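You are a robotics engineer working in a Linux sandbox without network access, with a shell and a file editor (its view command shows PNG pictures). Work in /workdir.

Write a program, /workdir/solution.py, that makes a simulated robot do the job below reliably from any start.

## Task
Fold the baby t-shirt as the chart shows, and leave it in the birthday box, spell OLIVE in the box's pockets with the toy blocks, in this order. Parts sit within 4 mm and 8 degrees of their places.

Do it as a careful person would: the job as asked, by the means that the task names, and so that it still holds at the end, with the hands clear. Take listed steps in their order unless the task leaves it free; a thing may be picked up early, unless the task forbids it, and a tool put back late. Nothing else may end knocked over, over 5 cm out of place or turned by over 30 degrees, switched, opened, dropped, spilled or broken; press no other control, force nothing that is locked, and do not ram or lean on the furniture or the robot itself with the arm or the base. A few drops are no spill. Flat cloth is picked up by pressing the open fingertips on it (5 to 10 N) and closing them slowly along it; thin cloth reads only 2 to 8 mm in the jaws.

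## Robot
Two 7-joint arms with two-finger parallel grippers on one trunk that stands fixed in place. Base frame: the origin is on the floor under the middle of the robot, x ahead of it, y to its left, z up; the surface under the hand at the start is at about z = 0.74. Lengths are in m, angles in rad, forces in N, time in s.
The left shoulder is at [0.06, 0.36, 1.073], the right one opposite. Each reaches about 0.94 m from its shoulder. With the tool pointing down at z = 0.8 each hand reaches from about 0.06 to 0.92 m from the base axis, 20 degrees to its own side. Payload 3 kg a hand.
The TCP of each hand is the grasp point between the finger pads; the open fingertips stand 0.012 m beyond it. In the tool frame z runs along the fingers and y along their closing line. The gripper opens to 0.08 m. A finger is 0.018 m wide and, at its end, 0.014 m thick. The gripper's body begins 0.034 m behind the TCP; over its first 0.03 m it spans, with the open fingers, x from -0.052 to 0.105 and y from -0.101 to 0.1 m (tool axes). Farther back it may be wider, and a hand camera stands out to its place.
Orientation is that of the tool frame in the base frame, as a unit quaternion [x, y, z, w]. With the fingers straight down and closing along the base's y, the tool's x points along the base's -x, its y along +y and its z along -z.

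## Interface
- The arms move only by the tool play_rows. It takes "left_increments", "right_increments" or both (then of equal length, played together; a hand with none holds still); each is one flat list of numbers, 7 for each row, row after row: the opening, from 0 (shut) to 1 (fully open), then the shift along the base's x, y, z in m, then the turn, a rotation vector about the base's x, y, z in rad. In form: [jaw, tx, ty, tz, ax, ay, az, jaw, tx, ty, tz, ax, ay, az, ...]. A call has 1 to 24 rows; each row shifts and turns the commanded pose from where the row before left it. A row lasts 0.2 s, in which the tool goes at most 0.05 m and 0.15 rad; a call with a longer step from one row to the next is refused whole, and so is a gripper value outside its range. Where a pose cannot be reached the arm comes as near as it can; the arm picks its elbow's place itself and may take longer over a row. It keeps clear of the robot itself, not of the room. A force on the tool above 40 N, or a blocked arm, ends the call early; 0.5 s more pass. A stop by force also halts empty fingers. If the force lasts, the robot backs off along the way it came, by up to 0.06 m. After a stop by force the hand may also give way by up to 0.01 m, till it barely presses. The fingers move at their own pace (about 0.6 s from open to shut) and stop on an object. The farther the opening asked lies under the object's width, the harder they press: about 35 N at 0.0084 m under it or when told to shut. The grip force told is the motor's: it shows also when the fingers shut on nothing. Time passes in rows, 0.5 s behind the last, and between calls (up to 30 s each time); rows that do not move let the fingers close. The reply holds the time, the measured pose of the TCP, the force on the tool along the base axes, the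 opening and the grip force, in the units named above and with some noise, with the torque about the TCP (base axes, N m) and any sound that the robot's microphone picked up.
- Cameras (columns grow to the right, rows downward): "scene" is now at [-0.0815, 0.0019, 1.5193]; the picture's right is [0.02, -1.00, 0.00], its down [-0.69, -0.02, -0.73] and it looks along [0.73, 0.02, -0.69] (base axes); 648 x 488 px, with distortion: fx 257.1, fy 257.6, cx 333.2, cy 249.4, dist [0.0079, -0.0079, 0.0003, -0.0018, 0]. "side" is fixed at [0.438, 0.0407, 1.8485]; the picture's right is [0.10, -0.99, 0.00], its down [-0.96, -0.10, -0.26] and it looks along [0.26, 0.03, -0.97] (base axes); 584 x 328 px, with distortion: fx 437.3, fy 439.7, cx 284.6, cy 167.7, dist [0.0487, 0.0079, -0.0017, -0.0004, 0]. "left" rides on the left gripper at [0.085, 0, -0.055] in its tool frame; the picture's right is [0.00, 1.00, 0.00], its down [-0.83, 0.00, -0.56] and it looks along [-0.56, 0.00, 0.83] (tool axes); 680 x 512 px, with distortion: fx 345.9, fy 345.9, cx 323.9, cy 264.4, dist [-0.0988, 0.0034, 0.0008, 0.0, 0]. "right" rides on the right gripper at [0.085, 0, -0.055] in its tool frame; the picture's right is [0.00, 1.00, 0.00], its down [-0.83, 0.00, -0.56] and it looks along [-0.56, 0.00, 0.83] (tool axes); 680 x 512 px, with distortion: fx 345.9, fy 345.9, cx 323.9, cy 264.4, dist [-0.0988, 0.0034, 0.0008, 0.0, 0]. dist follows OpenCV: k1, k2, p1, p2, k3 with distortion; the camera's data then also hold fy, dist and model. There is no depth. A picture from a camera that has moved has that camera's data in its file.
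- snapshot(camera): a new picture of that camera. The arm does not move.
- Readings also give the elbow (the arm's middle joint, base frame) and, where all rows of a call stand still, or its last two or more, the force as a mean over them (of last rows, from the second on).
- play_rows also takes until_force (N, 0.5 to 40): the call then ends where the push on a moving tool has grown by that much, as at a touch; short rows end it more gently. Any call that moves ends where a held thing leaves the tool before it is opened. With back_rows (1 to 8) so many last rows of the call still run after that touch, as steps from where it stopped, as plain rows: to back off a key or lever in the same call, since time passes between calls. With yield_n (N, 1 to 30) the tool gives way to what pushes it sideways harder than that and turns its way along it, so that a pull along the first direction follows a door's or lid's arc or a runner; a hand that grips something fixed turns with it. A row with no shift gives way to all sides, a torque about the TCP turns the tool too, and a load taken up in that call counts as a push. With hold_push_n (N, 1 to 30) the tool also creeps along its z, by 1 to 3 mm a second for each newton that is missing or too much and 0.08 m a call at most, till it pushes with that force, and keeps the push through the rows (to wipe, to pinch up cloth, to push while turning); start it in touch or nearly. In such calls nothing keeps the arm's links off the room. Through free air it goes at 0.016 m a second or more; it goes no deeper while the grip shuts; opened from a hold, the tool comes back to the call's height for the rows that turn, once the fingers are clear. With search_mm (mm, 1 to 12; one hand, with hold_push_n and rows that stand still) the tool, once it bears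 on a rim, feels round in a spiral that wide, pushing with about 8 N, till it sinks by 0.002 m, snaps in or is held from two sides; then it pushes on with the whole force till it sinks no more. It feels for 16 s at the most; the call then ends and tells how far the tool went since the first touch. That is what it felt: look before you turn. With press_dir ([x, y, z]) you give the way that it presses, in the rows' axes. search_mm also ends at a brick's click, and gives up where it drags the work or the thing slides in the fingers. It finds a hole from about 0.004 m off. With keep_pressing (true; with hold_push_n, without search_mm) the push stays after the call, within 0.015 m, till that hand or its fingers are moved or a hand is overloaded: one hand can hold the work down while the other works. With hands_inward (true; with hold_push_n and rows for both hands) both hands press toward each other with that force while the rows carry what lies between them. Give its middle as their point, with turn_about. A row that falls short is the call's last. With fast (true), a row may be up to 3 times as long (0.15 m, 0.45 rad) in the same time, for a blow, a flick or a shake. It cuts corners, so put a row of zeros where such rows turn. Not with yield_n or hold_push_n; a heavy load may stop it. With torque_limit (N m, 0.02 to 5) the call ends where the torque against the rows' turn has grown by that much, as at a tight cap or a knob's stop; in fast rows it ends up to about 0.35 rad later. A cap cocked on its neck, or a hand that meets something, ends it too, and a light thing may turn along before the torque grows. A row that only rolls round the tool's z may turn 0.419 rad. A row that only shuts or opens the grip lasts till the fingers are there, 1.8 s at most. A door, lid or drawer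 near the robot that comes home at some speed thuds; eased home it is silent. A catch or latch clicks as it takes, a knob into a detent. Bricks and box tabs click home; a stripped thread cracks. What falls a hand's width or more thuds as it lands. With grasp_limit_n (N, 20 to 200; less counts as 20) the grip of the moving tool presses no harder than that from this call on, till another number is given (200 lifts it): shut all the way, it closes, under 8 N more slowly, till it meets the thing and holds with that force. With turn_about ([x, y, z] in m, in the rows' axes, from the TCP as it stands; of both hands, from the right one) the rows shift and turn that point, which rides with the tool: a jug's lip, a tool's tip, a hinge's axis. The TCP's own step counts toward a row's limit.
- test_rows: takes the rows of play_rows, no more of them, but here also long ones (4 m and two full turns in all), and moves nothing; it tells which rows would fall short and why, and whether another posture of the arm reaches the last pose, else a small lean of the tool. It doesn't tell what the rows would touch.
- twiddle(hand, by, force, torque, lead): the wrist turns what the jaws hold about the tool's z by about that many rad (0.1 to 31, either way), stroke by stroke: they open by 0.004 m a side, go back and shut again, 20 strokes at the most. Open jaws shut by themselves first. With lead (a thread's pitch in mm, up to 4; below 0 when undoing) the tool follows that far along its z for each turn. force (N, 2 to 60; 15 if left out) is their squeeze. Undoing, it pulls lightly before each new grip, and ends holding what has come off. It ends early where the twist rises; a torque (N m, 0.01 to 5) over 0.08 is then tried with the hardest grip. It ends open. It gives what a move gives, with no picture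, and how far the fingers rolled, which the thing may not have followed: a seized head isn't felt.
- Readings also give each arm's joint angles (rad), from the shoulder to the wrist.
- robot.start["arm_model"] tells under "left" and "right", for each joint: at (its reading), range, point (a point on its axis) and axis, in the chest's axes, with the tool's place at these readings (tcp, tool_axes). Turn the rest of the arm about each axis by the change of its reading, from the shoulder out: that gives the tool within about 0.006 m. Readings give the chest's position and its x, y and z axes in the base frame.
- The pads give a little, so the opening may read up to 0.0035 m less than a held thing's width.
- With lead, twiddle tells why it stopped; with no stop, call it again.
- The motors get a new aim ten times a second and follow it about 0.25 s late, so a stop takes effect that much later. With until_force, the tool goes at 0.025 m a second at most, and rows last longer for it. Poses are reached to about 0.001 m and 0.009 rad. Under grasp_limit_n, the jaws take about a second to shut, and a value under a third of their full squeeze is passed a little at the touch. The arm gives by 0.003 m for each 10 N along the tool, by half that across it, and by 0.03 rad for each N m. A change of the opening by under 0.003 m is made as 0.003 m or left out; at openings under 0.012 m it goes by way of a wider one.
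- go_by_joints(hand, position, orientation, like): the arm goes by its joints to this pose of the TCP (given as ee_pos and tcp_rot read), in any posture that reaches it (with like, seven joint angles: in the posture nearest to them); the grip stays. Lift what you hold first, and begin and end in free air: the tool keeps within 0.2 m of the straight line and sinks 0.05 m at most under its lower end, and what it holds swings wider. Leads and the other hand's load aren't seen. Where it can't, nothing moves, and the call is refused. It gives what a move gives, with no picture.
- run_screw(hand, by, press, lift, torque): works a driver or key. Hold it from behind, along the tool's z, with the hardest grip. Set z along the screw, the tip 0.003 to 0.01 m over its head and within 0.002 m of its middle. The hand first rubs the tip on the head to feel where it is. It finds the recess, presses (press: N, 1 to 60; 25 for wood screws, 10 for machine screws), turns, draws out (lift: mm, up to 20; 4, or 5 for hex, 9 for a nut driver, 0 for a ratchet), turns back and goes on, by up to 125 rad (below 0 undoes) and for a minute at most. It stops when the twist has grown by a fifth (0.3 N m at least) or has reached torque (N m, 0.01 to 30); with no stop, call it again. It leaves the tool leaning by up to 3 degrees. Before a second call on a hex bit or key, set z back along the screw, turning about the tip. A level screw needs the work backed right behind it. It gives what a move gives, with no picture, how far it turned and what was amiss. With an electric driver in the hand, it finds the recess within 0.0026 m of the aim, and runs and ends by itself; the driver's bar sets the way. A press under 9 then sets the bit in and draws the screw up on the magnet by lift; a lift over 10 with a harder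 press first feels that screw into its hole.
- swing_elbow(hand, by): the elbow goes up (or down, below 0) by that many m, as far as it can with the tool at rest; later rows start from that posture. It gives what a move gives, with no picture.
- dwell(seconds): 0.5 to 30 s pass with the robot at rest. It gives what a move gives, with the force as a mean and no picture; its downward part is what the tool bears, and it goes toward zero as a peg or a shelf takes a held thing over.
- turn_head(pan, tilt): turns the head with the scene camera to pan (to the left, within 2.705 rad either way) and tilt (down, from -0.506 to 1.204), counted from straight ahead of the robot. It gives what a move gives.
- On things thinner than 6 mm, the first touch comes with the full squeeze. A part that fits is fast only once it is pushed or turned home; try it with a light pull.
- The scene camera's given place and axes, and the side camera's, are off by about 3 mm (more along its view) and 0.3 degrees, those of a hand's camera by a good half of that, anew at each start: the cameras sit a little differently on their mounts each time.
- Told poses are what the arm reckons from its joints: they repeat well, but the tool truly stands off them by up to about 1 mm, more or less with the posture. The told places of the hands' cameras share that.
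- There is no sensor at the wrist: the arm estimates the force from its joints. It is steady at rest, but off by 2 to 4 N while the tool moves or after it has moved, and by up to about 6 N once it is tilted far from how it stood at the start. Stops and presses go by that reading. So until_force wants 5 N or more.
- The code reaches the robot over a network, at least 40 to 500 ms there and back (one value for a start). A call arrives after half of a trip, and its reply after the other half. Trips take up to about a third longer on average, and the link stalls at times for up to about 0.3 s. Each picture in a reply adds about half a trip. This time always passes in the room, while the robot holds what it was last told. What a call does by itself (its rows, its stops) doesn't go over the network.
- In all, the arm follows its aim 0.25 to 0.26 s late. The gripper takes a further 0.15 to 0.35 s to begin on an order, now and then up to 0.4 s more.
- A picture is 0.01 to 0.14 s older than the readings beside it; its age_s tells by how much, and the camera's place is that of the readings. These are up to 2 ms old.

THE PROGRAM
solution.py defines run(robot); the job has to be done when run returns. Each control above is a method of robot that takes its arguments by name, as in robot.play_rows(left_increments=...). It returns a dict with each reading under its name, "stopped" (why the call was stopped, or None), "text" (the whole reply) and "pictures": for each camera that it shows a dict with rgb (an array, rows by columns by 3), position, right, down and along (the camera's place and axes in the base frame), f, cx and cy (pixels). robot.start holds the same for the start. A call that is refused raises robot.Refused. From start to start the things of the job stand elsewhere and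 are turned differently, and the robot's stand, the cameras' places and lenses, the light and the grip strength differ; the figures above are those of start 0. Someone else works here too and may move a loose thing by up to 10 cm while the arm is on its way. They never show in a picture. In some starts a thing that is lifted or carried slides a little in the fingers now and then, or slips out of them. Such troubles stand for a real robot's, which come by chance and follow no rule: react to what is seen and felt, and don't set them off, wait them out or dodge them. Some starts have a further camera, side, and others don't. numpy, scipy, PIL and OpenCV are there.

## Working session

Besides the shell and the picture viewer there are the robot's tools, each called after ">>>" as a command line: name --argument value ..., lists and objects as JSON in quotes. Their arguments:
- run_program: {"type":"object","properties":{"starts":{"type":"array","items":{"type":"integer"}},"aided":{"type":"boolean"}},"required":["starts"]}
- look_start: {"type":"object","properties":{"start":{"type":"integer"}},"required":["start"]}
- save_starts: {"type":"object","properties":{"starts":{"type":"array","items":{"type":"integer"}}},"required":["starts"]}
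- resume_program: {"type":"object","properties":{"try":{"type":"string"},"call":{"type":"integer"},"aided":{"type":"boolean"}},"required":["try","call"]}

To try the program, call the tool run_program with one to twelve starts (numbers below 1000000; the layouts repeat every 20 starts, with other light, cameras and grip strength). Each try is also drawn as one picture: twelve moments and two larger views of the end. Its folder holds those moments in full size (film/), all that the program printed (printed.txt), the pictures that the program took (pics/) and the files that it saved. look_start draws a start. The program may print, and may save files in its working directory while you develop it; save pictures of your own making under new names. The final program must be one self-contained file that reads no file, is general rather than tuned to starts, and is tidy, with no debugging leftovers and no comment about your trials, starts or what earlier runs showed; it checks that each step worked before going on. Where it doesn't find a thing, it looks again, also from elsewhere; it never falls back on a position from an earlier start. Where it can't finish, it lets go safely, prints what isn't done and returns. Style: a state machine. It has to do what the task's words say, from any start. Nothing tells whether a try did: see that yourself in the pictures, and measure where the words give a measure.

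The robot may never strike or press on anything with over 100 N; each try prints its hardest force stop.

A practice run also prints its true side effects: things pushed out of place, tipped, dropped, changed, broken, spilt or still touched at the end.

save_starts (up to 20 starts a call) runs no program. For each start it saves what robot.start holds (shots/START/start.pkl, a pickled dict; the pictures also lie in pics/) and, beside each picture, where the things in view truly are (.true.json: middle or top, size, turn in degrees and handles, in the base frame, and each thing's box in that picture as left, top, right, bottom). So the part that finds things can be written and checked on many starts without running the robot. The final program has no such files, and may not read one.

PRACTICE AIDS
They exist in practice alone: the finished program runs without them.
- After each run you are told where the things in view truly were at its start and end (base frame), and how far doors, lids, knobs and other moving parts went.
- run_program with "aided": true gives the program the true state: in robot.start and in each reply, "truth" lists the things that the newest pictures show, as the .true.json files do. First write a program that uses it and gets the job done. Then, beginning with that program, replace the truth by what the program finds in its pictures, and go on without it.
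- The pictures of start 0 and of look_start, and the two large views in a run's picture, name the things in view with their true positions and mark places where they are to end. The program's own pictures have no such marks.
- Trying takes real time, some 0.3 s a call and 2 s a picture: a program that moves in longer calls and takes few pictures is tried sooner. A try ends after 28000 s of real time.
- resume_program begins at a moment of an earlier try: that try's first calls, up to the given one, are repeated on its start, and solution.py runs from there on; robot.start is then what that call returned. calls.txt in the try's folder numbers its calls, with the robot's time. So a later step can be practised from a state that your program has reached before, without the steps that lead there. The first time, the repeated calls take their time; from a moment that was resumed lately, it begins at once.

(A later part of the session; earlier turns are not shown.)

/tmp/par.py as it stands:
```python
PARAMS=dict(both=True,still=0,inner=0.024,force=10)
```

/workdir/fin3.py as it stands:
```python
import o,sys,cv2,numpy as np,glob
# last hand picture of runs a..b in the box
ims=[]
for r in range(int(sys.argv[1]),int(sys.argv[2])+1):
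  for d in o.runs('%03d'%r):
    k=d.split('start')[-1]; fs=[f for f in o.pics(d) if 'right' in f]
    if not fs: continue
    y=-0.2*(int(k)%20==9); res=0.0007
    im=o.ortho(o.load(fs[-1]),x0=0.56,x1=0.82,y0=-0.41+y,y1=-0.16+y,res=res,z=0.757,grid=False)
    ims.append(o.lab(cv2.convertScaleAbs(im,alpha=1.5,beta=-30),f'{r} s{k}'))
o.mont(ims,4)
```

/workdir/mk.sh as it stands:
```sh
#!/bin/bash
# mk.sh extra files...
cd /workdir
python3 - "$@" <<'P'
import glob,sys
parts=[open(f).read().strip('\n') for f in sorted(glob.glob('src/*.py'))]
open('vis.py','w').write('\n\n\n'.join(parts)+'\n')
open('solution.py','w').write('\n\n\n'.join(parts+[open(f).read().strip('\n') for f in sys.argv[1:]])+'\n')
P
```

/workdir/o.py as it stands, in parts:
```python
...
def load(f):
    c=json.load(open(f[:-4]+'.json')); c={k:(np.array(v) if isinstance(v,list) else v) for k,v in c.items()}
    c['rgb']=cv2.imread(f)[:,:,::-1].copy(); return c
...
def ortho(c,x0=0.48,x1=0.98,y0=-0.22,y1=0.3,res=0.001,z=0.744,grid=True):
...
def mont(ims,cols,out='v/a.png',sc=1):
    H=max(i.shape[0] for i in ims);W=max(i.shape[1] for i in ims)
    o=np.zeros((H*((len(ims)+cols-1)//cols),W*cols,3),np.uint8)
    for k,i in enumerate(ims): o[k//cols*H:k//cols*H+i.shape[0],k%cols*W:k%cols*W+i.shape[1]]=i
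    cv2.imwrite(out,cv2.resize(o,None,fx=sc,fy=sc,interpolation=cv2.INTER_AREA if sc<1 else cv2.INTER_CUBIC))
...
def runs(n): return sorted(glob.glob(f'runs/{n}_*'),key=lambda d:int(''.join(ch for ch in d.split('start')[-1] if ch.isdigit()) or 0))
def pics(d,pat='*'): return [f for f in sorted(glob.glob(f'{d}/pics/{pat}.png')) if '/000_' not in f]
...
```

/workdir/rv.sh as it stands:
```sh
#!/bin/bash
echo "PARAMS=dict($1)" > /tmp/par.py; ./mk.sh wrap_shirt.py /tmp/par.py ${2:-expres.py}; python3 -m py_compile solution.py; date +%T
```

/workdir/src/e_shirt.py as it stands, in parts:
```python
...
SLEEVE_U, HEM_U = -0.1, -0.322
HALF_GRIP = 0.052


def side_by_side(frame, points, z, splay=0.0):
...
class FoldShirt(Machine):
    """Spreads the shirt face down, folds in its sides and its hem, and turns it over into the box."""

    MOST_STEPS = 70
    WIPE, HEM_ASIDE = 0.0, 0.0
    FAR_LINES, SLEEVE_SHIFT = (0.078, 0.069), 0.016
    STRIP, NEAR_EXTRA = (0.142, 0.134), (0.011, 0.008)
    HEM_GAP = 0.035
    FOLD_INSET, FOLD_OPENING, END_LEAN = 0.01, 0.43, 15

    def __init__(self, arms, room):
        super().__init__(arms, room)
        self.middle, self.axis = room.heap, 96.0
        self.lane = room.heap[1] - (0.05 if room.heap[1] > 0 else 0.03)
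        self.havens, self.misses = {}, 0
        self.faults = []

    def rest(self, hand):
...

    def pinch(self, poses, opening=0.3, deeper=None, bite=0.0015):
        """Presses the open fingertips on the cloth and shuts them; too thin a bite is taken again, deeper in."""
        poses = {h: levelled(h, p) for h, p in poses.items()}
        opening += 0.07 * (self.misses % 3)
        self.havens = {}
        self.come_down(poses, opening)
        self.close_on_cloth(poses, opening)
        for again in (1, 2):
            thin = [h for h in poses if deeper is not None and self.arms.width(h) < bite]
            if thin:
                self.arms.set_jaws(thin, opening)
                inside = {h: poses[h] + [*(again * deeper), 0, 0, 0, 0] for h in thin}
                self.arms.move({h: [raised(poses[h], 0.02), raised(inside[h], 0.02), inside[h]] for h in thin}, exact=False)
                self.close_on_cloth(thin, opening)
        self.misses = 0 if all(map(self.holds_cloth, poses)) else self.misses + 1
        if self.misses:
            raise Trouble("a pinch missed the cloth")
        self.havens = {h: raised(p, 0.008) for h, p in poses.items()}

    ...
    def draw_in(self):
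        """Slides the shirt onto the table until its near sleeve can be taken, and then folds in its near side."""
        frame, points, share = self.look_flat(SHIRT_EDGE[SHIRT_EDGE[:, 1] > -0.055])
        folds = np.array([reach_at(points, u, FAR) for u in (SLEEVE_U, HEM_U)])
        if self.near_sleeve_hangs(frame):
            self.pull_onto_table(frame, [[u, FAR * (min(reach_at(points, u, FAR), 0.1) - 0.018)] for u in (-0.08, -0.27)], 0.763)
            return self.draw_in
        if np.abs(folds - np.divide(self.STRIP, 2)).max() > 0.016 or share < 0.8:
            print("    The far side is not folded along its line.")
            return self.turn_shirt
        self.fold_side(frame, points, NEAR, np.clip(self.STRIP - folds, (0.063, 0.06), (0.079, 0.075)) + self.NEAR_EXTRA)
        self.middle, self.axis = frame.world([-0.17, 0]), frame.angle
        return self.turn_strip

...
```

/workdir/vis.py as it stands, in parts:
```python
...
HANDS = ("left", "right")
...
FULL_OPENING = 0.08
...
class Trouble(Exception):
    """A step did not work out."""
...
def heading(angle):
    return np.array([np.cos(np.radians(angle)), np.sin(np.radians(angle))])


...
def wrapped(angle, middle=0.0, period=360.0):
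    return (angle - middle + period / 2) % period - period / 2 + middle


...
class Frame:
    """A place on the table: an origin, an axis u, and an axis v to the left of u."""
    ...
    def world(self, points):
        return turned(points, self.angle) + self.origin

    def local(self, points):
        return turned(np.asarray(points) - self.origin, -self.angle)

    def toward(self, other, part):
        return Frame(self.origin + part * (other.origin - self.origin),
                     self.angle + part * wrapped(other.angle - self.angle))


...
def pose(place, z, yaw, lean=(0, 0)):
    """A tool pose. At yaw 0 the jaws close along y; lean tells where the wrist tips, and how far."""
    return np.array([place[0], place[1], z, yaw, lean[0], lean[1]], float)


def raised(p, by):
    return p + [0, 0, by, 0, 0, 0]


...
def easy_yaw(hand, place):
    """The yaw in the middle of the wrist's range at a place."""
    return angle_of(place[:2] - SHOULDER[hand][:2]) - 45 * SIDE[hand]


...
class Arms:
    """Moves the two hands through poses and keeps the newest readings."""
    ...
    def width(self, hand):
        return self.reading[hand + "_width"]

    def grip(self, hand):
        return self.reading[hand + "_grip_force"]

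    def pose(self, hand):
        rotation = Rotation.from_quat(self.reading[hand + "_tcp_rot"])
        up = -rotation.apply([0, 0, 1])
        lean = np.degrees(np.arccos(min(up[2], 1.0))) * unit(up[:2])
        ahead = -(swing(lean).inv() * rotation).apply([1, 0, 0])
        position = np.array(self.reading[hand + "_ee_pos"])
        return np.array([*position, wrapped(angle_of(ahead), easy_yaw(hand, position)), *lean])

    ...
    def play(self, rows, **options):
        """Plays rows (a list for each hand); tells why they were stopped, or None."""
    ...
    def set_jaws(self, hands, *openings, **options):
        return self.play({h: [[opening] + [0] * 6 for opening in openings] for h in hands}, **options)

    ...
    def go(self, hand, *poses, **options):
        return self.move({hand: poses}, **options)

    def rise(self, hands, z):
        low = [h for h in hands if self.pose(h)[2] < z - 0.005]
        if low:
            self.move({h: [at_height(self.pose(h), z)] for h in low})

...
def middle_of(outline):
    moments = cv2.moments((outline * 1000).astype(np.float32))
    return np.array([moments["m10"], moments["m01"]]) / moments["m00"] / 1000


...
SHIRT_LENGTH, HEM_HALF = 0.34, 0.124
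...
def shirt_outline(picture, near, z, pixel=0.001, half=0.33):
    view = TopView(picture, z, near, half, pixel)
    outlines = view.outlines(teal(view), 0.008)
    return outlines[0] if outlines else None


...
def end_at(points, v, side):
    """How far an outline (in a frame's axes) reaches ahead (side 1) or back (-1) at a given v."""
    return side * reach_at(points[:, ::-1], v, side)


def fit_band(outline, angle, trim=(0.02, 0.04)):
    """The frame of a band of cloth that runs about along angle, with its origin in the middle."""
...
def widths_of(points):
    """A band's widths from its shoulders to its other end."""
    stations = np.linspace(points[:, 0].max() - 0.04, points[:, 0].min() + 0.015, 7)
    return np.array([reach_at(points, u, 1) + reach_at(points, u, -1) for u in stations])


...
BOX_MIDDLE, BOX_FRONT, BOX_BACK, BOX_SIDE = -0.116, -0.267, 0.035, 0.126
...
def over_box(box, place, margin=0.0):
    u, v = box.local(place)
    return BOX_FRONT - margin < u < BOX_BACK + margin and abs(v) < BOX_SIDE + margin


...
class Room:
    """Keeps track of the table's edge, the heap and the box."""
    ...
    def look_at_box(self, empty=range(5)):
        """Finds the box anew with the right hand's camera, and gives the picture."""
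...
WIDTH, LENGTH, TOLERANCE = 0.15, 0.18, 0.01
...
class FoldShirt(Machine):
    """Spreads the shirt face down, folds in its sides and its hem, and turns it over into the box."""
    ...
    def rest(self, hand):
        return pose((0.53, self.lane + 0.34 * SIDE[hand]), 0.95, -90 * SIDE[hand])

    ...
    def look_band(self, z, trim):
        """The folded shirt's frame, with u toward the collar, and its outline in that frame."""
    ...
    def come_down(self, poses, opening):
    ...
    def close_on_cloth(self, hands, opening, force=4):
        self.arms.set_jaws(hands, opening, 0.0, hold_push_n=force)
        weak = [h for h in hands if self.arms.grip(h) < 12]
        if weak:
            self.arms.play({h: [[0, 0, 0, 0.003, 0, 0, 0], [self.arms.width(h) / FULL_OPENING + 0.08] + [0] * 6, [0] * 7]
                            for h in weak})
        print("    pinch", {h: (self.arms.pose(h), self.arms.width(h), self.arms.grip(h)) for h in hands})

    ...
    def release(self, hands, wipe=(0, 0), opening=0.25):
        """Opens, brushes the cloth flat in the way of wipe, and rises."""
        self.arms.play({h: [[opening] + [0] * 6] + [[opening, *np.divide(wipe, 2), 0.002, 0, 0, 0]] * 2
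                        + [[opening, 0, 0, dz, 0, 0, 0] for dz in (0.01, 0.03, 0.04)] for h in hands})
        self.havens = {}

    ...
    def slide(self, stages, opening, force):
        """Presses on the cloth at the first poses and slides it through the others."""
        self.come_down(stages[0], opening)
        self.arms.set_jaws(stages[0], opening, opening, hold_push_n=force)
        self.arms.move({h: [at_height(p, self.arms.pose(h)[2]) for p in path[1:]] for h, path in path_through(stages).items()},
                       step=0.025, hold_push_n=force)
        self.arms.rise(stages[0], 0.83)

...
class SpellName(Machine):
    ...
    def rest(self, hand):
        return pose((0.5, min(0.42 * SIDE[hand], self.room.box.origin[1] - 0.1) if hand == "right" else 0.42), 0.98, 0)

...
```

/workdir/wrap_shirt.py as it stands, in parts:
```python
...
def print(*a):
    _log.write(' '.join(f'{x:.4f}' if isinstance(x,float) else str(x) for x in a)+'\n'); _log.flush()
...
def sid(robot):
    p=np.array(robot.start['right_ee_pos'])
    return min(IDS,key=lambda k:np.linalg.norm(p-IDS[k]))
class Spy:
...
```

```bash
cd /workdir && python3 fin3.py 27 29; ls runs/029_start4/film; tail -8 runs/029_start4/log.txt | cut -c1-300
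```

```text
00_186s.png
01_186s.png
02_188s.png
03_188s.png
04_188s.png
05_199s.png
06_199s.png
07_212s.png
08_212s.png
09_212s.png
10_219s.png
11_219s.png
      truth {'top_z': 0.776, 'own_corners': [[0.573, 0.029, 0.744], [0.575, -0.004, 0.749], [0.648, 0.07, 0.755], [0.642, 0.003, 0.756]], 'lies_open': 0.26, 'neck': [0.556, 0.015, 0.742]}
    band [0.6403 0.0098] 171.7602 length 0.1842 widths [0.1345 0.1404 0.1389 0.1376 0.1379 0.1404 0.1427]
    pinch {'left': (array([  0.7207,   0.0494,   0.7625, -98.0611,   1.4527,  10.2277]), 0.0051, 22.8), 'right': (array([  0.7149,  -0.052 ,   0.7615,  81.7766,  -1.9525, -10.1894]), 0.0062, 21.6)}
212 s: check
      truth {'top_z': 0.778, 'own_corners': [[0.73, -0.235, 0.752], [0.732, -0.337, 0.755], [0.724, -0.231, 0.756], [0.74, -0.271, 0.753]], 'lies_open': 0.32, 'neck': [0.776, -0.257, 0.746]}
      tbox [0.721, -0.299, 0.757] -90.0000
    box (array([ 0.8335, -0.2986]), 0.1968788206577301)
    final [ 0.6852 -0.2667] 2.1199
```

View /workdir/v/a.png

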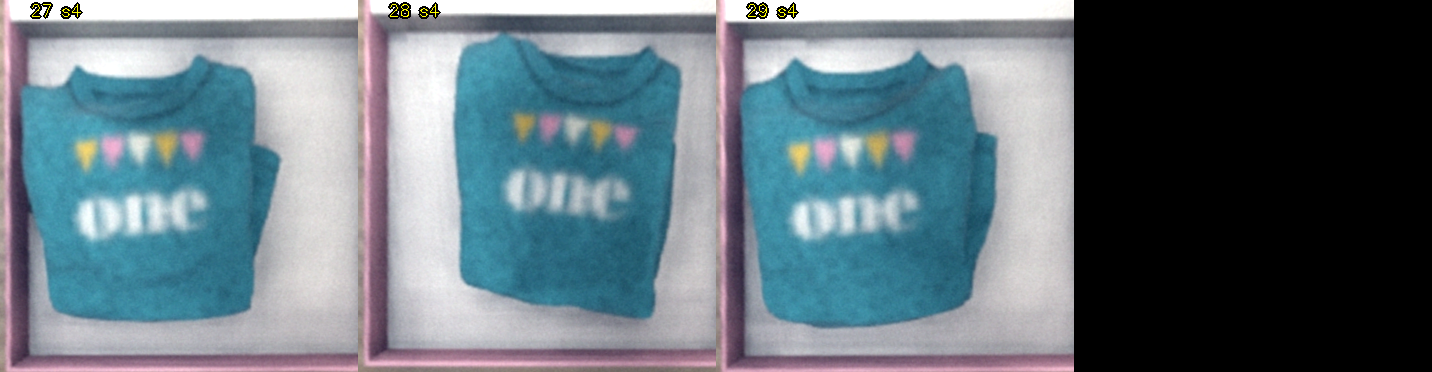

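```bash
cd /workdir && cat > exppeel.py <<'E'
BOX0=((0.8375,-0.3006),0.0)
P=dict(inner=0.027,opening=0.43,force=8,H=0.06,gap=0.03,step=0.03,lean=0,end=0.768,still=0,steps=6,lam=0)
P.update(PARAMS)
def metrics(t,frame,points):
    c=frame.local(np.array(t['own_corners'])[:,:2]); n=frame.local(t['neck'][:2]); W=widths_of(points)
    return np.array([n[1]-c[:2,1].mean(),n[0]-c[:2,0].mean(),np.ptp(points[:,0]),t['top_z']-0.74,np.ptp(points[:,1]),W[-1],n[1]-(points[:,1].max()+points[:,1].min())/2,np.linalg.norm(c[0]-c[1])])*1e3
def shirt_truth(self): return [t for t in self.arms.robot.truth if 'shirt' in t['name']][0]
def turn_packet(self):
    frame,points=self.look_band(0.755,(0.02,0.05)); box=self.room.box
    goal=Frame(box.world([(BOX_FRONT-0.031)/2,BOX_SIDE+0.004+P['gap']+LENGTH/2]),box.angle-90)
    if abs(wrapped(frame.angle-goal.angle))>20:
        stages=[frame.toward(goal,part) for part in np.linspace(0,1,9)]; y0=wrapped(frame.angle+wrapped(goal.angle-frame.angle)/2,45,180)-wrapped(goal.angle-frame.angle)/2-frame.angle
        self.slide([{"right":pose(s.origin,0.772,s.angle+y0)} for s in stages],0.95,6)
        self.middle,self.axis=goal.origin,goal.angle
        return self.turn_packet
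    peel(self,frame,points); return self.check
def peel(self,frame,points):
    self.before=metrics(shirt_truth(self),frame,points); box=self.room.box
    gap=P['opening']*FULL_OPENING; lam=P['lam']
    fold=end_at(points,0,-1)+P['inner']-gap/2-0.012*np.sin(np.radians(lam)); hang=points[:,0].max()-fold
    G={'right':pose(frame.world([fold,0]),0.766,wrapped(frame.angle+90),-lam*frame.u)}; self.come_down(G,P['opening'])
    n=P['steps']; d=frame.u*gap/2*P['still']/n
    self.arms.play({h:[[P['opening']]+[0]*6]+[[P['opening']*(1-k/n),*d,0,0,0,0] for k in range(1,n+1)]+[[0]*7] for h in G},hold_push_n=P['force']) if P['still'] else self.close_on_cloth(G,P['opening'],P['force'])
    self.bite=[(round(self.arms.width(h)*1e4),round(self.arms.pose(h)[2]*1e3-740),round(self.arms.grip(h))) for h in G]
    a=Frame(frame.world([fold,0]),frame.angle); b=Frame(box.world([(BOX_FRONT-0.031)/2,-hang/2]),box.angle-90); H=P['H']
    D=np.linalg.norm(b.origin-a.origin)
    way=[(0.01,0.76+0.4*H),(0.045,0.76+0.8*H),(0.11,0.76+H),(0.22,0.76+H),(D-0.1,0.76+0.7*H),(D-0.04,0.776),(D,P['end'])]
    path=[]
    for s,z in way:
        f=a.toward(b,s/D); path.append(pose(f.origin,z,wrapped(f.angle+90),P['lean']*min(1,s/0.2)*f.u))
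    self.havens,self.middle,self.axis={'right':path[-1]},b.world([-0.08,0]),box.angle+90
    if P.get('peek'):
        self.arms.go('left',pose((0.5,-0.0),0.93,-55,-42*heading(-55)),jaw=1.0,exact=False)
        for part in (path[:3],path[3:4],path[4:5],path[5:]): self.arms.go('right',*part,step=P['step'],exact=False); self.arms.picture('left')
    else: self.arms.go('right',*path,step=P['step'],exact=False)
    self.release(['right'],opening=0.28)
def check(self):
    self.arms.rise(HANDS,0.84); self.arms.go("left",self.rest("left"))
    picture=self.room.look_at_box(); outline=shirt_outline(picture,self.middle,0.756)
    frame=fit_band(outline,self.axis,(0.02,0.04)); points=frame.local(outline)
    print("    final",frame.origin,frame.angle)
    p,n=self.before,metrics(shirt_truth(self),frame,points)
    builtins.print('RES',PARAMS,self.bite,'skew %+d (%+d->%+d) transfer %+d L %d->%d top %d->%d W %d->%d foldW %d->%d neck %+d->%+d corners %d->%d'%(n[0]+p[0],p[0],n[0],n[1]-p[1],p[2],n[2],p[3],n[3],p[4],n[4],p[5],n[5],p[6],n[6],p[7],n[7]))
FoldShirt.turn_packet=turn_packet; FoldShirt.check=check
def run(robot):
    t0=time.time()
    try:
        arms=Arms(Spy(robot)); room=Room(arms); job=FoldShirt(arms,room); room.box=Frame(*BOX0)
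        job.lane=0.0; job.middle,job.axis=np.array([0.64,0.0]),180.0
        job.MOST_STEPS=4; job.MOST_TROUBLES=0
        job.run(job.turn_packet)
    except Exception: builtins.print(traceback.format_exc()[-400:])
    builtins.print('real',time.time()-t0)
E
./rv.sh "peek=1" exppeel.py
```

```text
11:04:20
```

>>> resume_program --try "026_start4" --call 70 --aided true

```text
start 4: the program ran to its end; ended at 233 s after 24 calls; force stops 0; side effects: none; picture: runs/030_start4/film.png
truly, at the start (base frame, m): birthday box top [0.69, -0.3, 0.744], turned -90.0 degrees; baby t-shirt middle [0.769, 0.097, 0.761], its own corners (two of the hem, then the upper outer ends) [[0.739, 0.002, 0.742], [0.781, 0.033, 0.762], [0.884, 0.055, 0.743], [0.702, 0.171, 0.741]], the middle of its top edge [0.86, 0.099, 0.748], 27% lying open; red toy block middle [0.719, 0.331, 0.756], turned -79.0 degrees; orange toy block middle [0.581, 0.294, 0.756], turned -93.0 degrees; green toy block middle [0.908, 0.329, 0.756], turned -85.0 degrees; blue toy block middle [0.604, 0.453, 0.756], turned -32.0 degrees; purple toy block middle [0.747, 0.459, 0.756], turned -68.0 degrees; birthday box middle [0.725, -0.3, 0.757], turned -90.0 degrees
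truly, at the end (base frame, m): birthday box top [0.69, -0.3, 0.744], turned -90.0 degrees; baby t-shirt middle [0.689, -0.315, 0.757], its own corners (two of the hem, then the upper outer ends) [[0.663, -0.244, 0.748], [0.712, -0.252, 0.75], [0.627, -0.31, 0.751], [0.699, -0.297, 0.756]], the middle of its top edge [0.696, -0.214, 0.746], 28% lying open; red toy block middle [0.719, 0.331, 0.756], turned -79.0 degrees; orange toy block middle [0.581, 0.294, 0.756], turned -93.0 degrees; green toy block middle [0.908, 0.329, 0.756], turned -85.0 degrees; blue toy block middle [0.604, 0.453, 0.756], turned -32.0 degrees; purple toy block middle [0.747, 0.459, 0.756], turned -68.0 degrees; birthday box middle [0.725, -0.3, 0.757], turned -90.0 degrees
RES {'peek': 1} [(43, 23, 22)] skew -8 (+0->-9) transfer +15 L 180->192 top 35->44 W 144->139 foldW 142->137 neck +11->-11 corners 33->49
real 213.060546875
```

```bash
cd /workdir && cat > pv.py <<'E'
import o,sys,cv2,numpy as np
d=o.runs(sys.argv[1])[0]; fs=[f for f in o.pics(d) if 'scene' not in f]
ims=[]
for f in fs[-6:-1]:
    im=cv2.rotate(cv2.imread(f),cv2.ROTATE_180); ims.append(cv2.resize(im,(500,376),interpolation=cv2.INTER_AREA))
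im=o.ortho(o.load(fs[-1]),x0=0.56,x1=0.82,y0=-0.44,y1=-0.16,res=0.0007,z=0.757,grid=False); ims.append(cv2.convertScaleAbs(im,alpha=1.5,beta=-30))
o.mont(ims,3)
E
python3 pv.py 030
```

```text
(no output)
```

View /workdir/v/a.png

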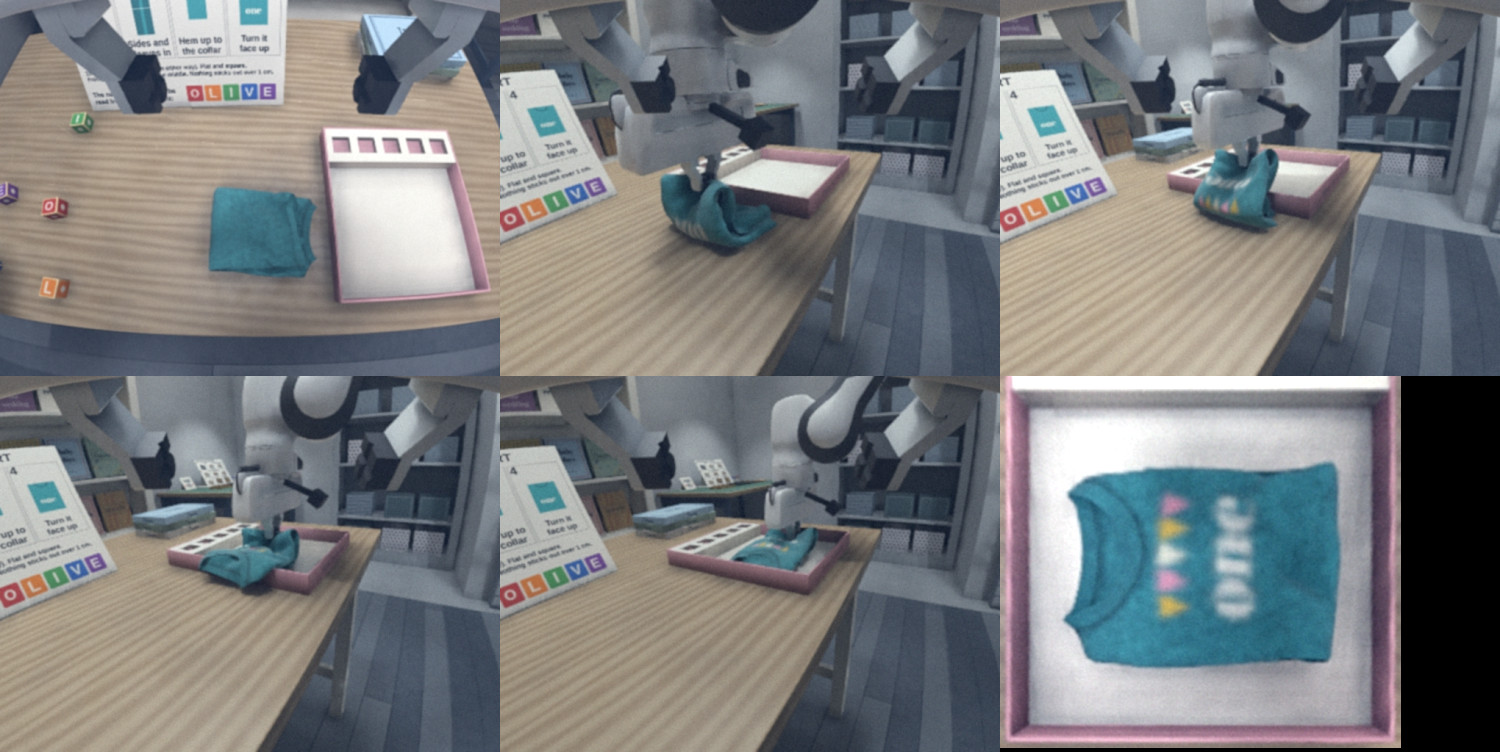

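```bash
cd /workdir && python3 - <<'E'
s=open('exppeel.py').read()
s=s.replace("""    self.release(['right'],opening=0.28)
""","""    self.release(['right'],P.get('wipe',0)*b.u,opening=0.28)
    tops=[]
    def top(): self.arms.picture('right'); tops.append(round(shirt_truth(self)['top_z']*1e3-740))
    top()
    for u,v,op,F in P.get('pats',[]):
        p=pose(b.world([u,v]),0.79,wrapped(b.angle,0,180)); self.arms.go('right',raised(p,0.02),p,jaw=op)
        self.arms.set_jaws(['right'],op,op,hold_push_n=F); z=self.arms.pose('right')[2]; self.arms.rise(['right'],0.82); top(); tops.append(round(z,3))
    builtins.print('tops',tops)
""")
open('exppeel.py','w').write(s)
E
./rv.sh "lean=18,wipe=0.01,pats=[(-0.012,0,0.0,8),(-0.012,0,1.0,10),(-0.05,0,0.5,10),(-0.12,0,1.0,10)]" exppeel.py
```

```text
11:09:49
```

>>> resume_program --try "026_start4" --call 70 --aided true

```text
start 4: the program ran to its end; ended at 247 s after 34 calls; force stops 0; side effects: none; picture: runs/031_start4/film.png
truly, at the start (base frame, m): birthday box top [0.69, -0.3, 0.744], turned -90.0 degrees; baby t-shirt middle [0.769, 0.097, 0.761], its own corners (two of the hem, then the upper outer ends) [[0.739, 0.002, 0.742], [0.781, 0.033, 0.762], [0.884, 0.055, 0.743], [0.702, 0.171, 0.741]], the middle of its top edge [0.86, 0.099, 0.748], 27% lying open; red toy block middle [0.719, 0.331, 0.756], turned -79.0 degrees; orange toy block middle [0.581, 0.294, 0.756], turned -93.0 degrees; green toy block middle [0.908, 0.329, 0.756], turned -85.0 degrees; blue toy block middle [0.604, 0.453, 0.756], turned -32.0 degrees; purple toy block middle [0.747, 0.459, 0.756], turned -68.0 degrees; birthday box middle [0.725, -0.3, 0.757], turned -90.0 degrees
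truly, at the end (base frame, m): birthday box top [0.689, -0.304, 0.744], turned -89.0 degrees; baby t-shirt middle [0.687, -0.314, 0.757], its own corners (two of the hem, then the upper outer ends) [[0.66, -0.243, 0.749], [0.708, -0.249, 0.75], [0.624, -0.309, 0.753], [0.696, -0.295, 0.756]], the middle of its top edge [0.692, -0.211, 0.746], 27% lying open; red toy block middle [0.719, 0.331, 0.756], turned -79.0 degrees; orange toy block middle [0.581, 0.294, 0.756], turned -93.0 degrees; green toy block middle [0.908, 0.329, 0.756], turned -85.0 degrees; blue toy block middle [0.604, 0.453, 0.756], turned -32.0 degrees; purple toy block middle [0.747, 0.459, 0.756], turned -68.0 degrees; birthday box middle [0.724, -0.303, 0.757], turned -89.0 degrees
tops [42, 42, np.float64(0.784), 38, np.float64(0.785), 38, np.float64(0.783), 38, np.float64(0.781)]
RES {'lean': 18, 'wipe': 0.01, 'pats': [(-0.012, 0, 0.0, 8), (-0.012, 0, 1.0, 10), (-0.05, 0, 0.5, 10), (-0.12, 0, 1.0, 10)]} [(43, 23, 22)] skew -8 (+0->-9) transfer +16 L 180->194 top 35->38 W 144->141 foldW 142->140 neck +11->-10 corners 33->48
real 246.28291201591492
```

```bash
cd /workdir && cat nk.py | head -30; python3 nk.py 026 | cut -c1-200 | head -30; python3 fin3.py 30 31
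```

```text
import o,re,sys,numpy as np, vis as S
for d in o.runs(sys.argv[1]):
    L=open(d+'/log.txt').read().split('\n'); out=''; t=None; st=''
    for l in L:
        if re.match(r'\d+ s: ',l): st=l.split(': ')[1]
        if 'own_corners' in l: t=eval(l.split('truth')[1])
        m=re.match(r'\s*(flat|band|final) \[(.*?)\] (\S+)',l)
        if m and t and st not in('spread','turn_shirt'):
            fr=S.Frame([float(x) for x in m[2].split()],float(m[3])); c=fr.local(np.array(t['own_corners'])[:,:2])
            out+=' %s n%+d'%(st[-4:],round(fr.local(t['neck'][:2])[1]*1e3))+(' h%+d'%round(c[:2,1].mean()*1e3) if m[1]!='flat' else '')
    print(d.split('start')[-1],out[:260])
0  w_in n+3 w_in n-3 trip n-4 h+7 trip n-5 h+9 cket n-5 h+9 cket n-4 h+12 cket n+25 h-31 cket n-15 h+22 cket n+17 h-22 cket n-15 h+26 cket n-5 h-22 cket n+10 h+10
1  w_in n-2 w_in n-8 trip n+2 h+4 trip n+4 h+5 cket n-5 h+0 cket n-4 h+5 cket n+4 h-8 cket n-5 h+11 cket n-19 h+16 cket n+13 h-12 cket n-15 h+2 cket n+16 h-7
2  w_in n+6 w_in n-2 trip n+11 h+9 trip n+10 h+11 cket n+3 h+9 cket n+1 h+14 cket n-18 h-9 cket n+31 h-7 cket n-13 h+0 cket n+20 h-4 cket n-24 h-6 cket n+19 h+2
3  w_in n+2 w_in n-3 trip n+4 h+0 trip n+2 h+1 cket n+13 h-11 cket n+10 h-13 cket n-7 h+15 cket n+12 h-12 cket n-1 h+8 cket n+9 h-2 cket n-1 h+6 cket n+4 h-9
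4  w_in n+4 w_in n-2 trip n+10 h+0 trip n+8 h+1 cket n+10 h+7 cket n+7 h+7 cket n+3 h-14 cket n-11 h+14 cket n+13 h-18 cket n-6 h+8 cket n+3 h-16 cket n-3 h+16
5  w_in n+3 w_in n-2 trip n+8 h+5 trip n+3 h+6 cket n+3 h-1 cket n+7 h+6 cket n-5 h+7 cket n+7 h-25 cket n-17 h+5 cket n+25 h+7 cket n-16 h-2 cket n+25 h+13
6  w_in n+6 w_in n-3 trip n+5 h+4 trip n+6 h+7 cket n+10 h+9 cket n+8 h+10 cket n-1 h-11 cket n-9 h+19 cket n+13 h-27 cket n-31 h+18 cket n+21 h-19 cket n-24 h+14
8  w_in n+2 w_in n-3 trip n+1 h+4 trip n+4 h+9 cket n+1 h+10 cket n-1 h+8 cket n+1 h-7 cket n-1 h+10 cket n+2 h-4 cket n-2 h+2 cket n+1 h+0 cket n-2 h+2
10  w_in n+3 w_in n-2 trip n+1 h+9 trip n+0 h+10 cket n+1 h+11 cket n+2 h+14 cket n-4 h+0 cket n+10 h+25 cket n-15 h-15 cket n+19 h+28 cket n-8 h-18 cket n+54 h+50
11  w_in n+7 w_in n+0 trip n+11 h+3 trip n+9 h+1 cket n+11 h-10 cket n+10 h-8 cket n-6 h-6 cket n+6 h+13 cket n-4 h-8 cket n+3 h-5 cket n-5 h+4 cket n+3 h-9
12  w_in n+4 w_in n-3 trip n+4 h+10 trip n-3 h+10 cket n+6 h+5 cket n+7 h+9 cket n-9 h-8 cket n-8 h-6 cket n-9 h-6 cket n-6 h-6 cket n-7 h-6 cket n-7 h-6
13  w_in n+2 w_in n-4 trip n-4 h+3 trip n-2 h+5 cket n+2 h+1 cket n+0 h+1 cket n+2 h+21 cket n+21 h-16 cket n-6 h+15 cket n+5 h-14 cket n+12 h+35 cket n-12 h-43
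```

View /workdir/v/a.png

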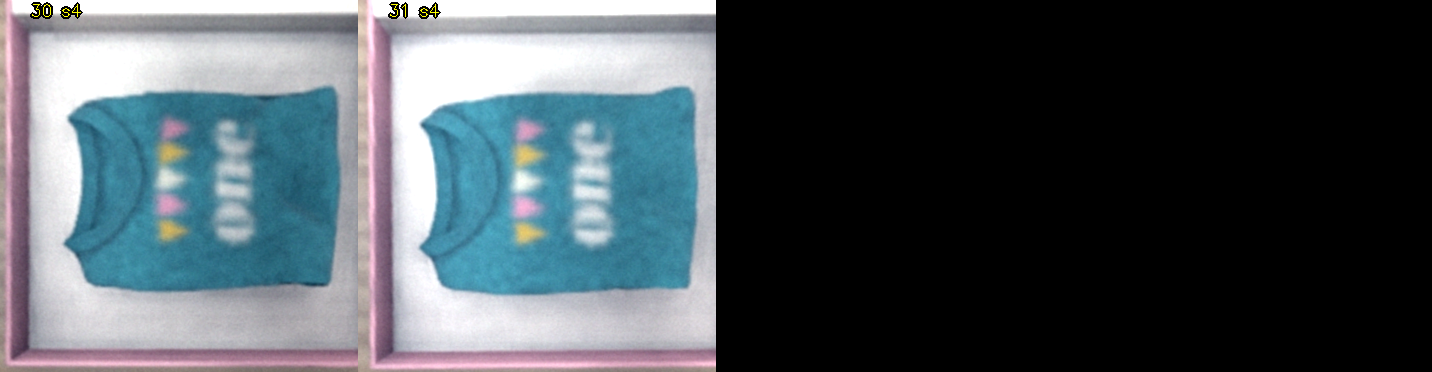

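```bash
cd /workdir && cp src/e_shirt.py e_shirt_026.py && python3 - <<'E'
s=open('src/e_shirt.py').read()
s=s.replace("""    FAR_LINES, SLEEVE_SHIFT = (0.078, 0.069), 0.016
    STRIP, NEAR_EXTRA = (0.142, 0.134), (0.011, 0.008)
    HEM_GAP = 0.035
    FOLD_INSET, FOLD_OPENING, END_LEAN = 0.01, 0.43, 15
""","""    FAR_LINES, SLEEVE_SHIFT = (0.081, 0.075), 0.016
    STRIP, NEAR_EXTRA = (0.154, 0.146), (0.011, 0.008)
    HEM_GAP = 0.027
    FOLD_INSET, FOLD_OPENING, END_LEAN, ARC = 0.01, 0.43, 10, 0.06
""")
s=s.replace("""np.clip(self.STRIP - folds, (0.063, 0.06), (0.079, 0.075)) + self.NEAR_EXTRA)""",
"""np.divide(self.STRIP, 2) + np.clip(np.divide(self.STRIP, 2) - folds, -0.006, 0.008) + self.NEAR_EXTRA)""")
a=s.index("    def turn_packet(self):"); b=s.index("    def check(self):")
s=s[:a]+'''    def turn_packet(self):
        """Slides the packet until it lies beside the box with its collar toward it, and then turns it over into the box."""
        self.room.look_at_box()
        box = self.room.box
        frame, points = self.look_band(0.755, (0.02, 0.05))
        if np.ptp(points[:, 0]) > 0.9 * SHIRT_LENGTH:
            return self.turn_strip
        goal = Frame(box.world([BED, BOX_SIDE + 0.034 + LENGTH / 2]), box.angle - 90)
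        turn = wrapped(goal.angle - frame.angle)
        if abs(turn) > 12 or np.linalg.norm(goal.origin - frame.origin) > 0.025:
            yaw = wrapped(frame.angle + turn / 2, easy_yaw("right", goal.origin), 180) - turn / 2
            self.slide([{"right": pose(frame.toward(goal, part).origin, 0.772, yaw + part * turn)}
                        for part in np.linspace(0, 1, 9)], 0.95, 6)
            self.middle, self.axis = goal.origin, goal.angle
            return self.turn_packet
        self.roll_into_box(frame, points)
        return self.smooth

    def roll_into_box(self, frame, points):
        """Draws the packet's fold low over its collar and the rim. It must not hang, or its sides come undone."""
        box = self.room.box
        fold = end_at(points, 0, -1) + self.FOLD_INSET
        start = Frame(frame.world([fold, 0]), frame.angle)
        end = Frame(box.world([BED, 0.012 - LENGTH / 2]), box.angle - 90)
        way = np.linalg.norm(end.origin - start.origin)

        def at(gone, z):
            place = start.toward(end, gone / way)
            return pose(place.origin, z, wrapped(place.angle + 90), self.END_LEAN * min(1, gone / 0.2) * place.u)

        self.pinch({"right": at(0, 0.766)}, self.FOLD_OPENING, 0.004 * frame.u, 0.003, force=8)
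        self.havens, self.middle, self.axis = {"right": at(way, 0.768)}, box.world([BED, 0]), box.angle + 90
        arc = [at(gone, 0.76 + part * self.ARC) for gone, part in ((0.01, 0.4), (0.045, 0.8), (0.11, 1), (0.22, 1), (way - 0.1, 0.7))]
        self.arms.go("right", *arc, at(way - 0.04, 0.776), at(way, 0.768), step=0.03, exact=False)
        self.release(["right"], 0.006 * end.u, 0.28)

    def look_in_box(self):
        self.arms.rise(HANDS, 0.84)
        self.arms.go("left", self.rest("left"))
        self.picture = self.room.look_at_box()
        outline = shirt_outline(self.picture, self.middle, 0.756)
        if outline is None or not over_box(self.room.box, middle_of(outline)):
            raise Trouble("the shirt does not lie in the box")
        frame = fit_band(outline, self.axis, (0.02, 0.04))
        points = frame.local(outline)
        print("    final", frame.origin, frame.angle, "length", np.ptp(points[:, 0]), "widths", widths_of(points), np.ptp(points[:, 1]))
        return frame, points

    def smooth(self):
        """Pats the packet's fold flat."""
        frame, points = self.look_in_box()
        for u, opening in ((0.018, 1.0), (0.018, 0.3)):
            spot = pose(frame.world([points[:, 0].min() + u, 0]), 0.772, wrapped(frame.angle, 70, 180))
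            self.arms.go("right", raised(spot, 0.04), spot, jaw=opening)
            self.arms.set_jaws(["right"], opening, opening, opening, hold_push_n=8)
            print("    pat", self.arms.pose("right")[2])
            self.arms.rise(["right"], 0.81)
        return self.check

    def check(self):
        """Measures the shirt in the box."""
        frame, points = self.look_in_box()
        return None
'''
s=s.replace("def pinch(self, poses, opening=0.3, deeper=None, bite=0.0015):","def pinch(self, poses, opening=0.3, deeper=None, bite=0.0015, force=4):")
s=s.replace("self.close_on_cloth(poses, opening)\n","self.close_on_cloth(poses, opening, force)\n").replace("self.close_on_cloth(thin, opening)\n","self.close_on_cloth(thin, opening, force)\n")
s=s.replace("HALF_GRIP = 0.052\n","HALF_GRIP = 0.052\nBED = -0.149\n")
open('src/e_shirt.py','w').write(s)
E
cat > exp032.py <<'E'
def run(robot):
    k=sid(robot); t0=time.time(); F=FoldShirt
    w=0.005*(k%2); F.FAR_LINES=(0.081+w/2,0.075+w/2); F.STRIP=(0.153+w,0.145+w)
    F.HEM_GAP=(0.022,0.032)[k//2%2]; F.ARC=(0.06,0.045,0.08)[k%3]; F.FOLD_INSET,F.FOLD_OPENING=((0.01,0.43),(0.005,0.36))[k//4%2]
    print('exp',k,F.STRIP,F.HEM_GAP,F.ARC,F.FOLD_INSET)
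    try:
        arms=Arms(Spy(robot)); room=Room(arms); job=FoldShirt(arms,room)
        job.MOST_STEPS=24; job.MOST_TROUBLES=3
        job.run(job.open_heap)
    except Exception: print(traceback.format_exc()[-300:])
    print('real',time.time()-t0)
E
./mk.sh wrap_shirt.py exp032.py; cat fake4.py
```

```text
"""dry run of the whole job with scripted sight"""
import sys,pickle,json,glob,numpy as np,o
from scipy.spatial.transform import Rotation as Rot
import solution as S
VERB=len(sys.argv)>2
class Fake:
    class Refused(Exception): pass
    def __init__(s,k):
        global W
        W=s; s.start=pickle.load(open(f'shots/{k}/start.pkl','rb')); s.st=dict(s.start); s.st['stopped']=None; s.st['text']=''
        f=glob.glob(f'/workdir/shots/{k}/pics/*scene*.true.json'); t=json.load(open(f[0])); t=t if isinstance(t,list) else t.get('things',t)
        C=dict(zip(('red','orange','green','blue','purple'),'OLIVE'))
        s.B={C[x['name'].split()[0]]:[np.array(x['centre']),Rot.from_euler('z',x['yaw']+90,degrees=True)] for x in t if 'block' in x['name']}
        s.held={}; s.box=S.Frame((0.841,-0.3-0.2*(k%20==9)),0); s.n=0
    def play_rows(s,left_increments=None,right_increments=None,**kw):
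        for h,rows in (('left',left_increments),('right',right_increments)):
            if not rows: continue
            rows=np.array(rows).reshape(-1,7); assert len(rows)<=24
            p=np.array(s.st[h+'_ee_pos']); q=Rot.from_quat(s.st[h+'_tcp_rot'])
            for r in rows:
                assert 0<=r[0]<=1 and np.linalg.norm(r[1:4])<=0.05 and np.linalg.norm(r[4:])<=0.15,(h,r)
                if r[0]==0 and h not in s.held:
                    for L,(c,R) in s.B.items():
                        if np.linalg.norm(c-p)<0.025: s.held[h]=(L,q.inv().apply(c-p),q.inv()*R)
                if r[0]>0.4 and h in s.held:
                    L=s.held.pop(h)[0]; c,R=s.B[L]; M=R.as_matrix(); i=np.argmax(np.abs(M[2])); up=M[:,i]*np.sign(M[2,i]); ax=np.cross(up,[0,0,1])
                    s.B[L]=[np.array([*c[:2],0.778 if S.over_box(s.box,c[:2]) else 0.756]),Rot.from_rotvec(S.unit(ax)*np.arcsin(np.linalg.norm(ax)))*R]
                p=p+r[1:4]; q=Rot.from_rotvec(r[4:])*q
                if h in s.held: L,d,R=s.held[h]; s.B[L]=[p+q.apply(d),q*R]
            s.st[h+'_ee_pos']=p.round(4).tolist(); s.st[h+'_tcp_rot']=q.as_quat().tolist(); s.st[h+'_width']=0.031 if h in s.held else max(0.003,r[0]*0.08); s.st[h+'_grip_force']=30 if r[0]==0 else 0
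        s.st["time_s"]+=0.5+0.2*len(left_increments or right_increments)/7
        a=S.Arms.__new__(S.Arms); a.reading=s.st
        for h in S.HANDS:
            if S.wrist_twist(h,a.pose(h),a.pose(h)[3])>150: S.print('TWIST',h,a.pose(h))
        if VERB: S.print('         ',f"{s.st['time_s']:.1f}",a.pose('left').round(3),a.pose('right').round(3),kw or '')
        return dict(s.st)
    def dwell(s,seconds): return dict(s.st)
    def snapshot(s,camera): return {'pictures':{camera:o.load('runs/002_start0/pics/007_left.png') if camera=='left' and s.n==0 else dict(o.load('runs/013_start5/pics/085_right.png'),position=np.array(s.st[camera+'_ee_pos']))}}
def block(L):
    c,R=W.B[L]; M=R.as_matrix(); up=M[2,2]>0.9; a=M[:,0] if abs(M[2,0])<0.5 else M[:,1]
    return S.Block(L,S.Frame(c[:2],S.angle_of(a)),S.ON_TABLE if c[2]<0.76 else S.IN_POCKET,up,0.9)
S.mount_error=lambda p:np.zeros(3)
S.find_blocks=lambda pic,L,near,half,box: [block(L)] if (np.abs(W.B[L][0][:2]-near)<half).all() else []
S.find_box=lambda *a:W.box
S.fit_pockets=lambda *a:(W.box,0.3)
S.match_top=lambda pic,g,top,L,slack:block(L)
S.refine_top=lambda pic,b:b
S.shows_letter=lambda pic,b,out: W.B[b.letter][1].apply([0,0,1])[:2]@S.heading(out)>0.9
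def poly(fr,c): c=np.array(c,float); return fr.world(S.along_polygon(np.vstack([c,c[:1]]),0.001))
H=S.SHIRT_HALF; real=S.shirt_outline; init=S.FoldShirt.__init__
def ini(self,*a):
    init(self,*a); W.job=self
S.FoldShirt.__init__=ini
def outline(pic,near,z,*a):
    if a: return real(pic,near,z,*a)
    j=W.job; v=j.visits; l=j.lane; W.n+=1
    if not v['spread']: return real(pic,(0.77,0.1),0.748)+(0,l-0.045)
    if not v['draw_in']:
        far=H*[1,-1]
        if v['spread']<2: far=far.copy(); far[-2,1]=-0.09
        j.room.edge=0.52
        return poly(S.Frame((0.62,l+0.18),100) if v['spread']>v['turn_shirt'] else S.Frame((0.735,l+0.18),92),np.vstack([H,far[::-1]]))
    if not v['turn_strip']:
        fr=S.Frame((0.62,l+0.18),100) if v['draw_in']==1 else S.Frame((0.728,l+0.18),92)
        return poly(fr,np.vstack([H,[[-0.34,-0.073],[-0.022,-0.075],[0,-0.042]]]))
    if not v['turn_packet']: return poly(S.Frame(j.middle,j.axis),[[0.17,0.042],[0.148,0.075],[-0.17,0.075],[-0.17,-0.075],[0.148,-0.075],[0.17,-0.042]])
    return poly(S.Frame(j.middle,j.axis*(not v['check'])),[[0.09,0.042],[0.07,0.075],[-0.09,0.075],[-0.09,-0.075],[0.07,-0.075],[0.09,-0.042]])
S.shirt_outline=outline
S.table_edge=lambda *a:0.52
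S.print_middle=lambda p,ol,z: S.middle_of(ol) if W.job.visits['spread']==2 or W.job.visits['check'] else None
for k in eval(sys.argv[1]): S.run(Fake(k))
```

```bash
cd /workdir && python3 - <<'E'
s=open('src/e_shirt.py').read()
s=s.replace("""        self.room.look_at_box()
        box = self.room.box
        frame, points = self.look_band(0.755, (0.02, 0.05))
        if np.ptp(points[:, 0]) > 0.9 * SHIRT_LENGTH:
            return self.turn_strip
""","""        frame, points = self.look_band(0.755, (0.02, 0.05))
        if np.ptp(points[:, 0]) > 0.9 * SHIRT_LENGTH:
            return self.turn_strip
        self.room.look_at_box()
        box = self.room.box
""")
open('src/e_shirt.py','w').write(s)
s=open('fake4.py').read()
s=s.replace("j.axis*(not v['check'])","j.axis")
open('fake4.py','w').write(s)
E
./mk.sh wrap_shirt.py exp032.py && python3 fake4.py "[0,9]" v; grep -n "TWIST\|Trace\|reach" log.txt; grep -A28 "s: turn_packet" log.txt | head -34 | cut -c1-170; tail -14 log.txt | cut -c1-170
```

```text
111 s: turn_packet
          113.3 [ 0.693  0.012  1.108 -0.     9.371  1.444] [ 0.53  -0.296  0.95  90.    -0.    -0.   ] 
    band [0.709  0.0116] 25.3132 length 0.1800 widths [0.15 0.15 0.15 0.15 0.15 0.15 0.15]
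          116.0 [ 0.693  0.012  1.108 -0.     9.371  1.444] [ 0.724 -0.302  1.004  0.    16.     0.   ] 
    box (array([ 0.841, -0.3  ]), 0.0)
          121.3 [  0.536   0.369   0.956 -86.4     0.375   0.058] [  0.71   -0.001   0.856 197.101   0.64   -0.   ] 
          122.6 [  0.53    0.384   0.95  -90.      0.     -0.   ] [  0.709   0.012   0.772 205.313  -0.     -0.   ] 
          123.5 [  0.53    0.384   0.95  -90.      0.     -0.   ] [  0.709   0.012   0.772 205.313  -0.     -0.   ] {'hold_push_n': 6}
          127.2 [  0.53    0.384   0.95  -90.      0.     -0.   ] [ 0.692 -0.05   0.772 90.    -0.     0.   ] {'hold_push_n': 6}
          128.1 [  0.53    0.384   0.95  -90.      0.     -0.   ] [ 0.692 -0.05   0.83  90.    -0.     0.   ] 
128 s: turn_packet
          130.8 [  0.53    0.384   0.95  -90.      0.     -0.   ] [ 0.674 -0.05   1.108  0.    12.     0.   ] 
    band [ 0.692  -0.0479] -90.0000 length 0.1800 widths [0.15 0.15 0.15 0.15 0.15 0.15 0.15]
          132.5 [  0.53    0.384   0.95  -90.      0.     -0.   ] [ 0.726 -0.3    1.004 -0.    16.     0.   ] 
    box (array([ 0.841, -0.3  ]), 0.0)
          135.2 [  0.53    0.384   0.95  -90.      0.     -0.   ] [0.692 0.03  0.766 0.    0.    0.   ] 
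          136.1 [  0.53    0.384   0.95  -90.      0.     -0.   ] [0.692 0.03  0.766 0.    0.    0.   ] {'hold_push_n': 8}
    pinch {'right': (array([0.692, 0.03 , 0.766, 0.   , 0.   , 0.   ]), 0.003, 30)}
          140.2 [  0.53    0.384   0.95  -90.      0.     -0.   ] [  0.692  -0.378   0.768   0.      0.    -10.   ] 
          141.9 [  0.53    0.384   0.95  -90.      0.     -0.   ] [  0.692  -0.384   0.852   0.      0.    -10.   ] 
142 s: smooth
          142.6 [  0.53    0.384   0.95  -90.      0.     -0.   ] [  0.692  -0.384   0.852   0.      0.    -10.   ] 
          143.9 [  0.53    0.384   0.95  -90.      0.     -0.   ] [ 0.726 -0.3    1.004 -0.    16.    -0.   ] 
    box (array([ 0.841, -0.3  ]), 0.0)
    final [ 0.692  -0.3021] 90.0000 length 0.1800 widths [0.15 0.15 0.15 0.15 0.15 0.15 0.15] 0.1500
          146.8 [  0.53    0.384   0.95  -90.      0.     -0.   ] [ 0.692 -0.372  0.772 90.    -0.     0.   ] 
          147.9 [  0.53    0.384   0.95  -90.      0.     -0.   ] [ 0.692 -0.372  0.772 90.    -0.     0.   ] {'hold_push_n': 8}
    pat 0.7720
          148.6 [  0.53    0.384   0.95  -90.      0.     -0.   ] [ 0.692 -0.372  0.81  90.    -0.     0.   ] 
          149.5 [  0.53    0.384   0.95  -90.      0.     -0.   ] [ 0.692 -0.372  0.772 90.    -0.     0.   ] 
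          150.6 [  0.53    0.384   0.95  -90.      0.     -0.   ] [ 0.692 -0.372  0.772 90.    -0.     0.   ] {'hold_push_n': 8}
    pat 0.7720
          151.3 [  0.53    0.384   0.95  -90.      0.     -0.   ] [ 0.692 -0.372  0.81  90.    -0.     0.   ] 
151 s: check
          144.2 [  0.53    0.214   0.95  -90.      0.      0.   ] [ 0.692 -0.572  0.772 90.    -0.     0.   ] {'hold_push_n': 8}
    pat 0.7720
          144.9 [  0.53    0.214   0.95  -90.      0.      0.   ] [ 0.692 -0.572  0.81  90.    -0.     0.   ] 
          145.8 [  0.53    0.214   0.95  -90.      0.      0.   ] [ 0.692 -0.572  0.772 90.    -0.     0.   ] 
          146.9 [  0.53    0.214   0.95  -90.      0.      0.   ] [ 0.692 -0.572  0.772 90.    -0.     0.   ] {'hold_push_n': 8}
    pat 0.7720
          147.6 [  0.53    0.214   0.95  -90.      0.      0.   ] [ 0.692 -0.572  0.81  90.    -0.     0.   ] 
148 s: check
          148.3 [  0.53    0.214   0.95  -90.      0.      0.   ] [ 0.692 -0.572  0.84  90.    -0.     0.   ] 
          149.0 [  0.53    0.214   0.95  -90.      0.      0.   ] [ 0.692 -0.572  0.84  90.    -0.     0.   ] 
          151.7 [  0.53    0.214   0.95  -90.      0.      0.   ] [ 0.726 -0.5    1.004  0.    16.    -0.   ] 
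    box (array([ 0.841, -0.5  ]), 0.0)
    final [ 0.692  -0.5021] 90.0000 length 0.1800 widths [0.15 0.15 0.15 0.15 0.15 0.15 0.15] 0.1500
real 0.9349
```

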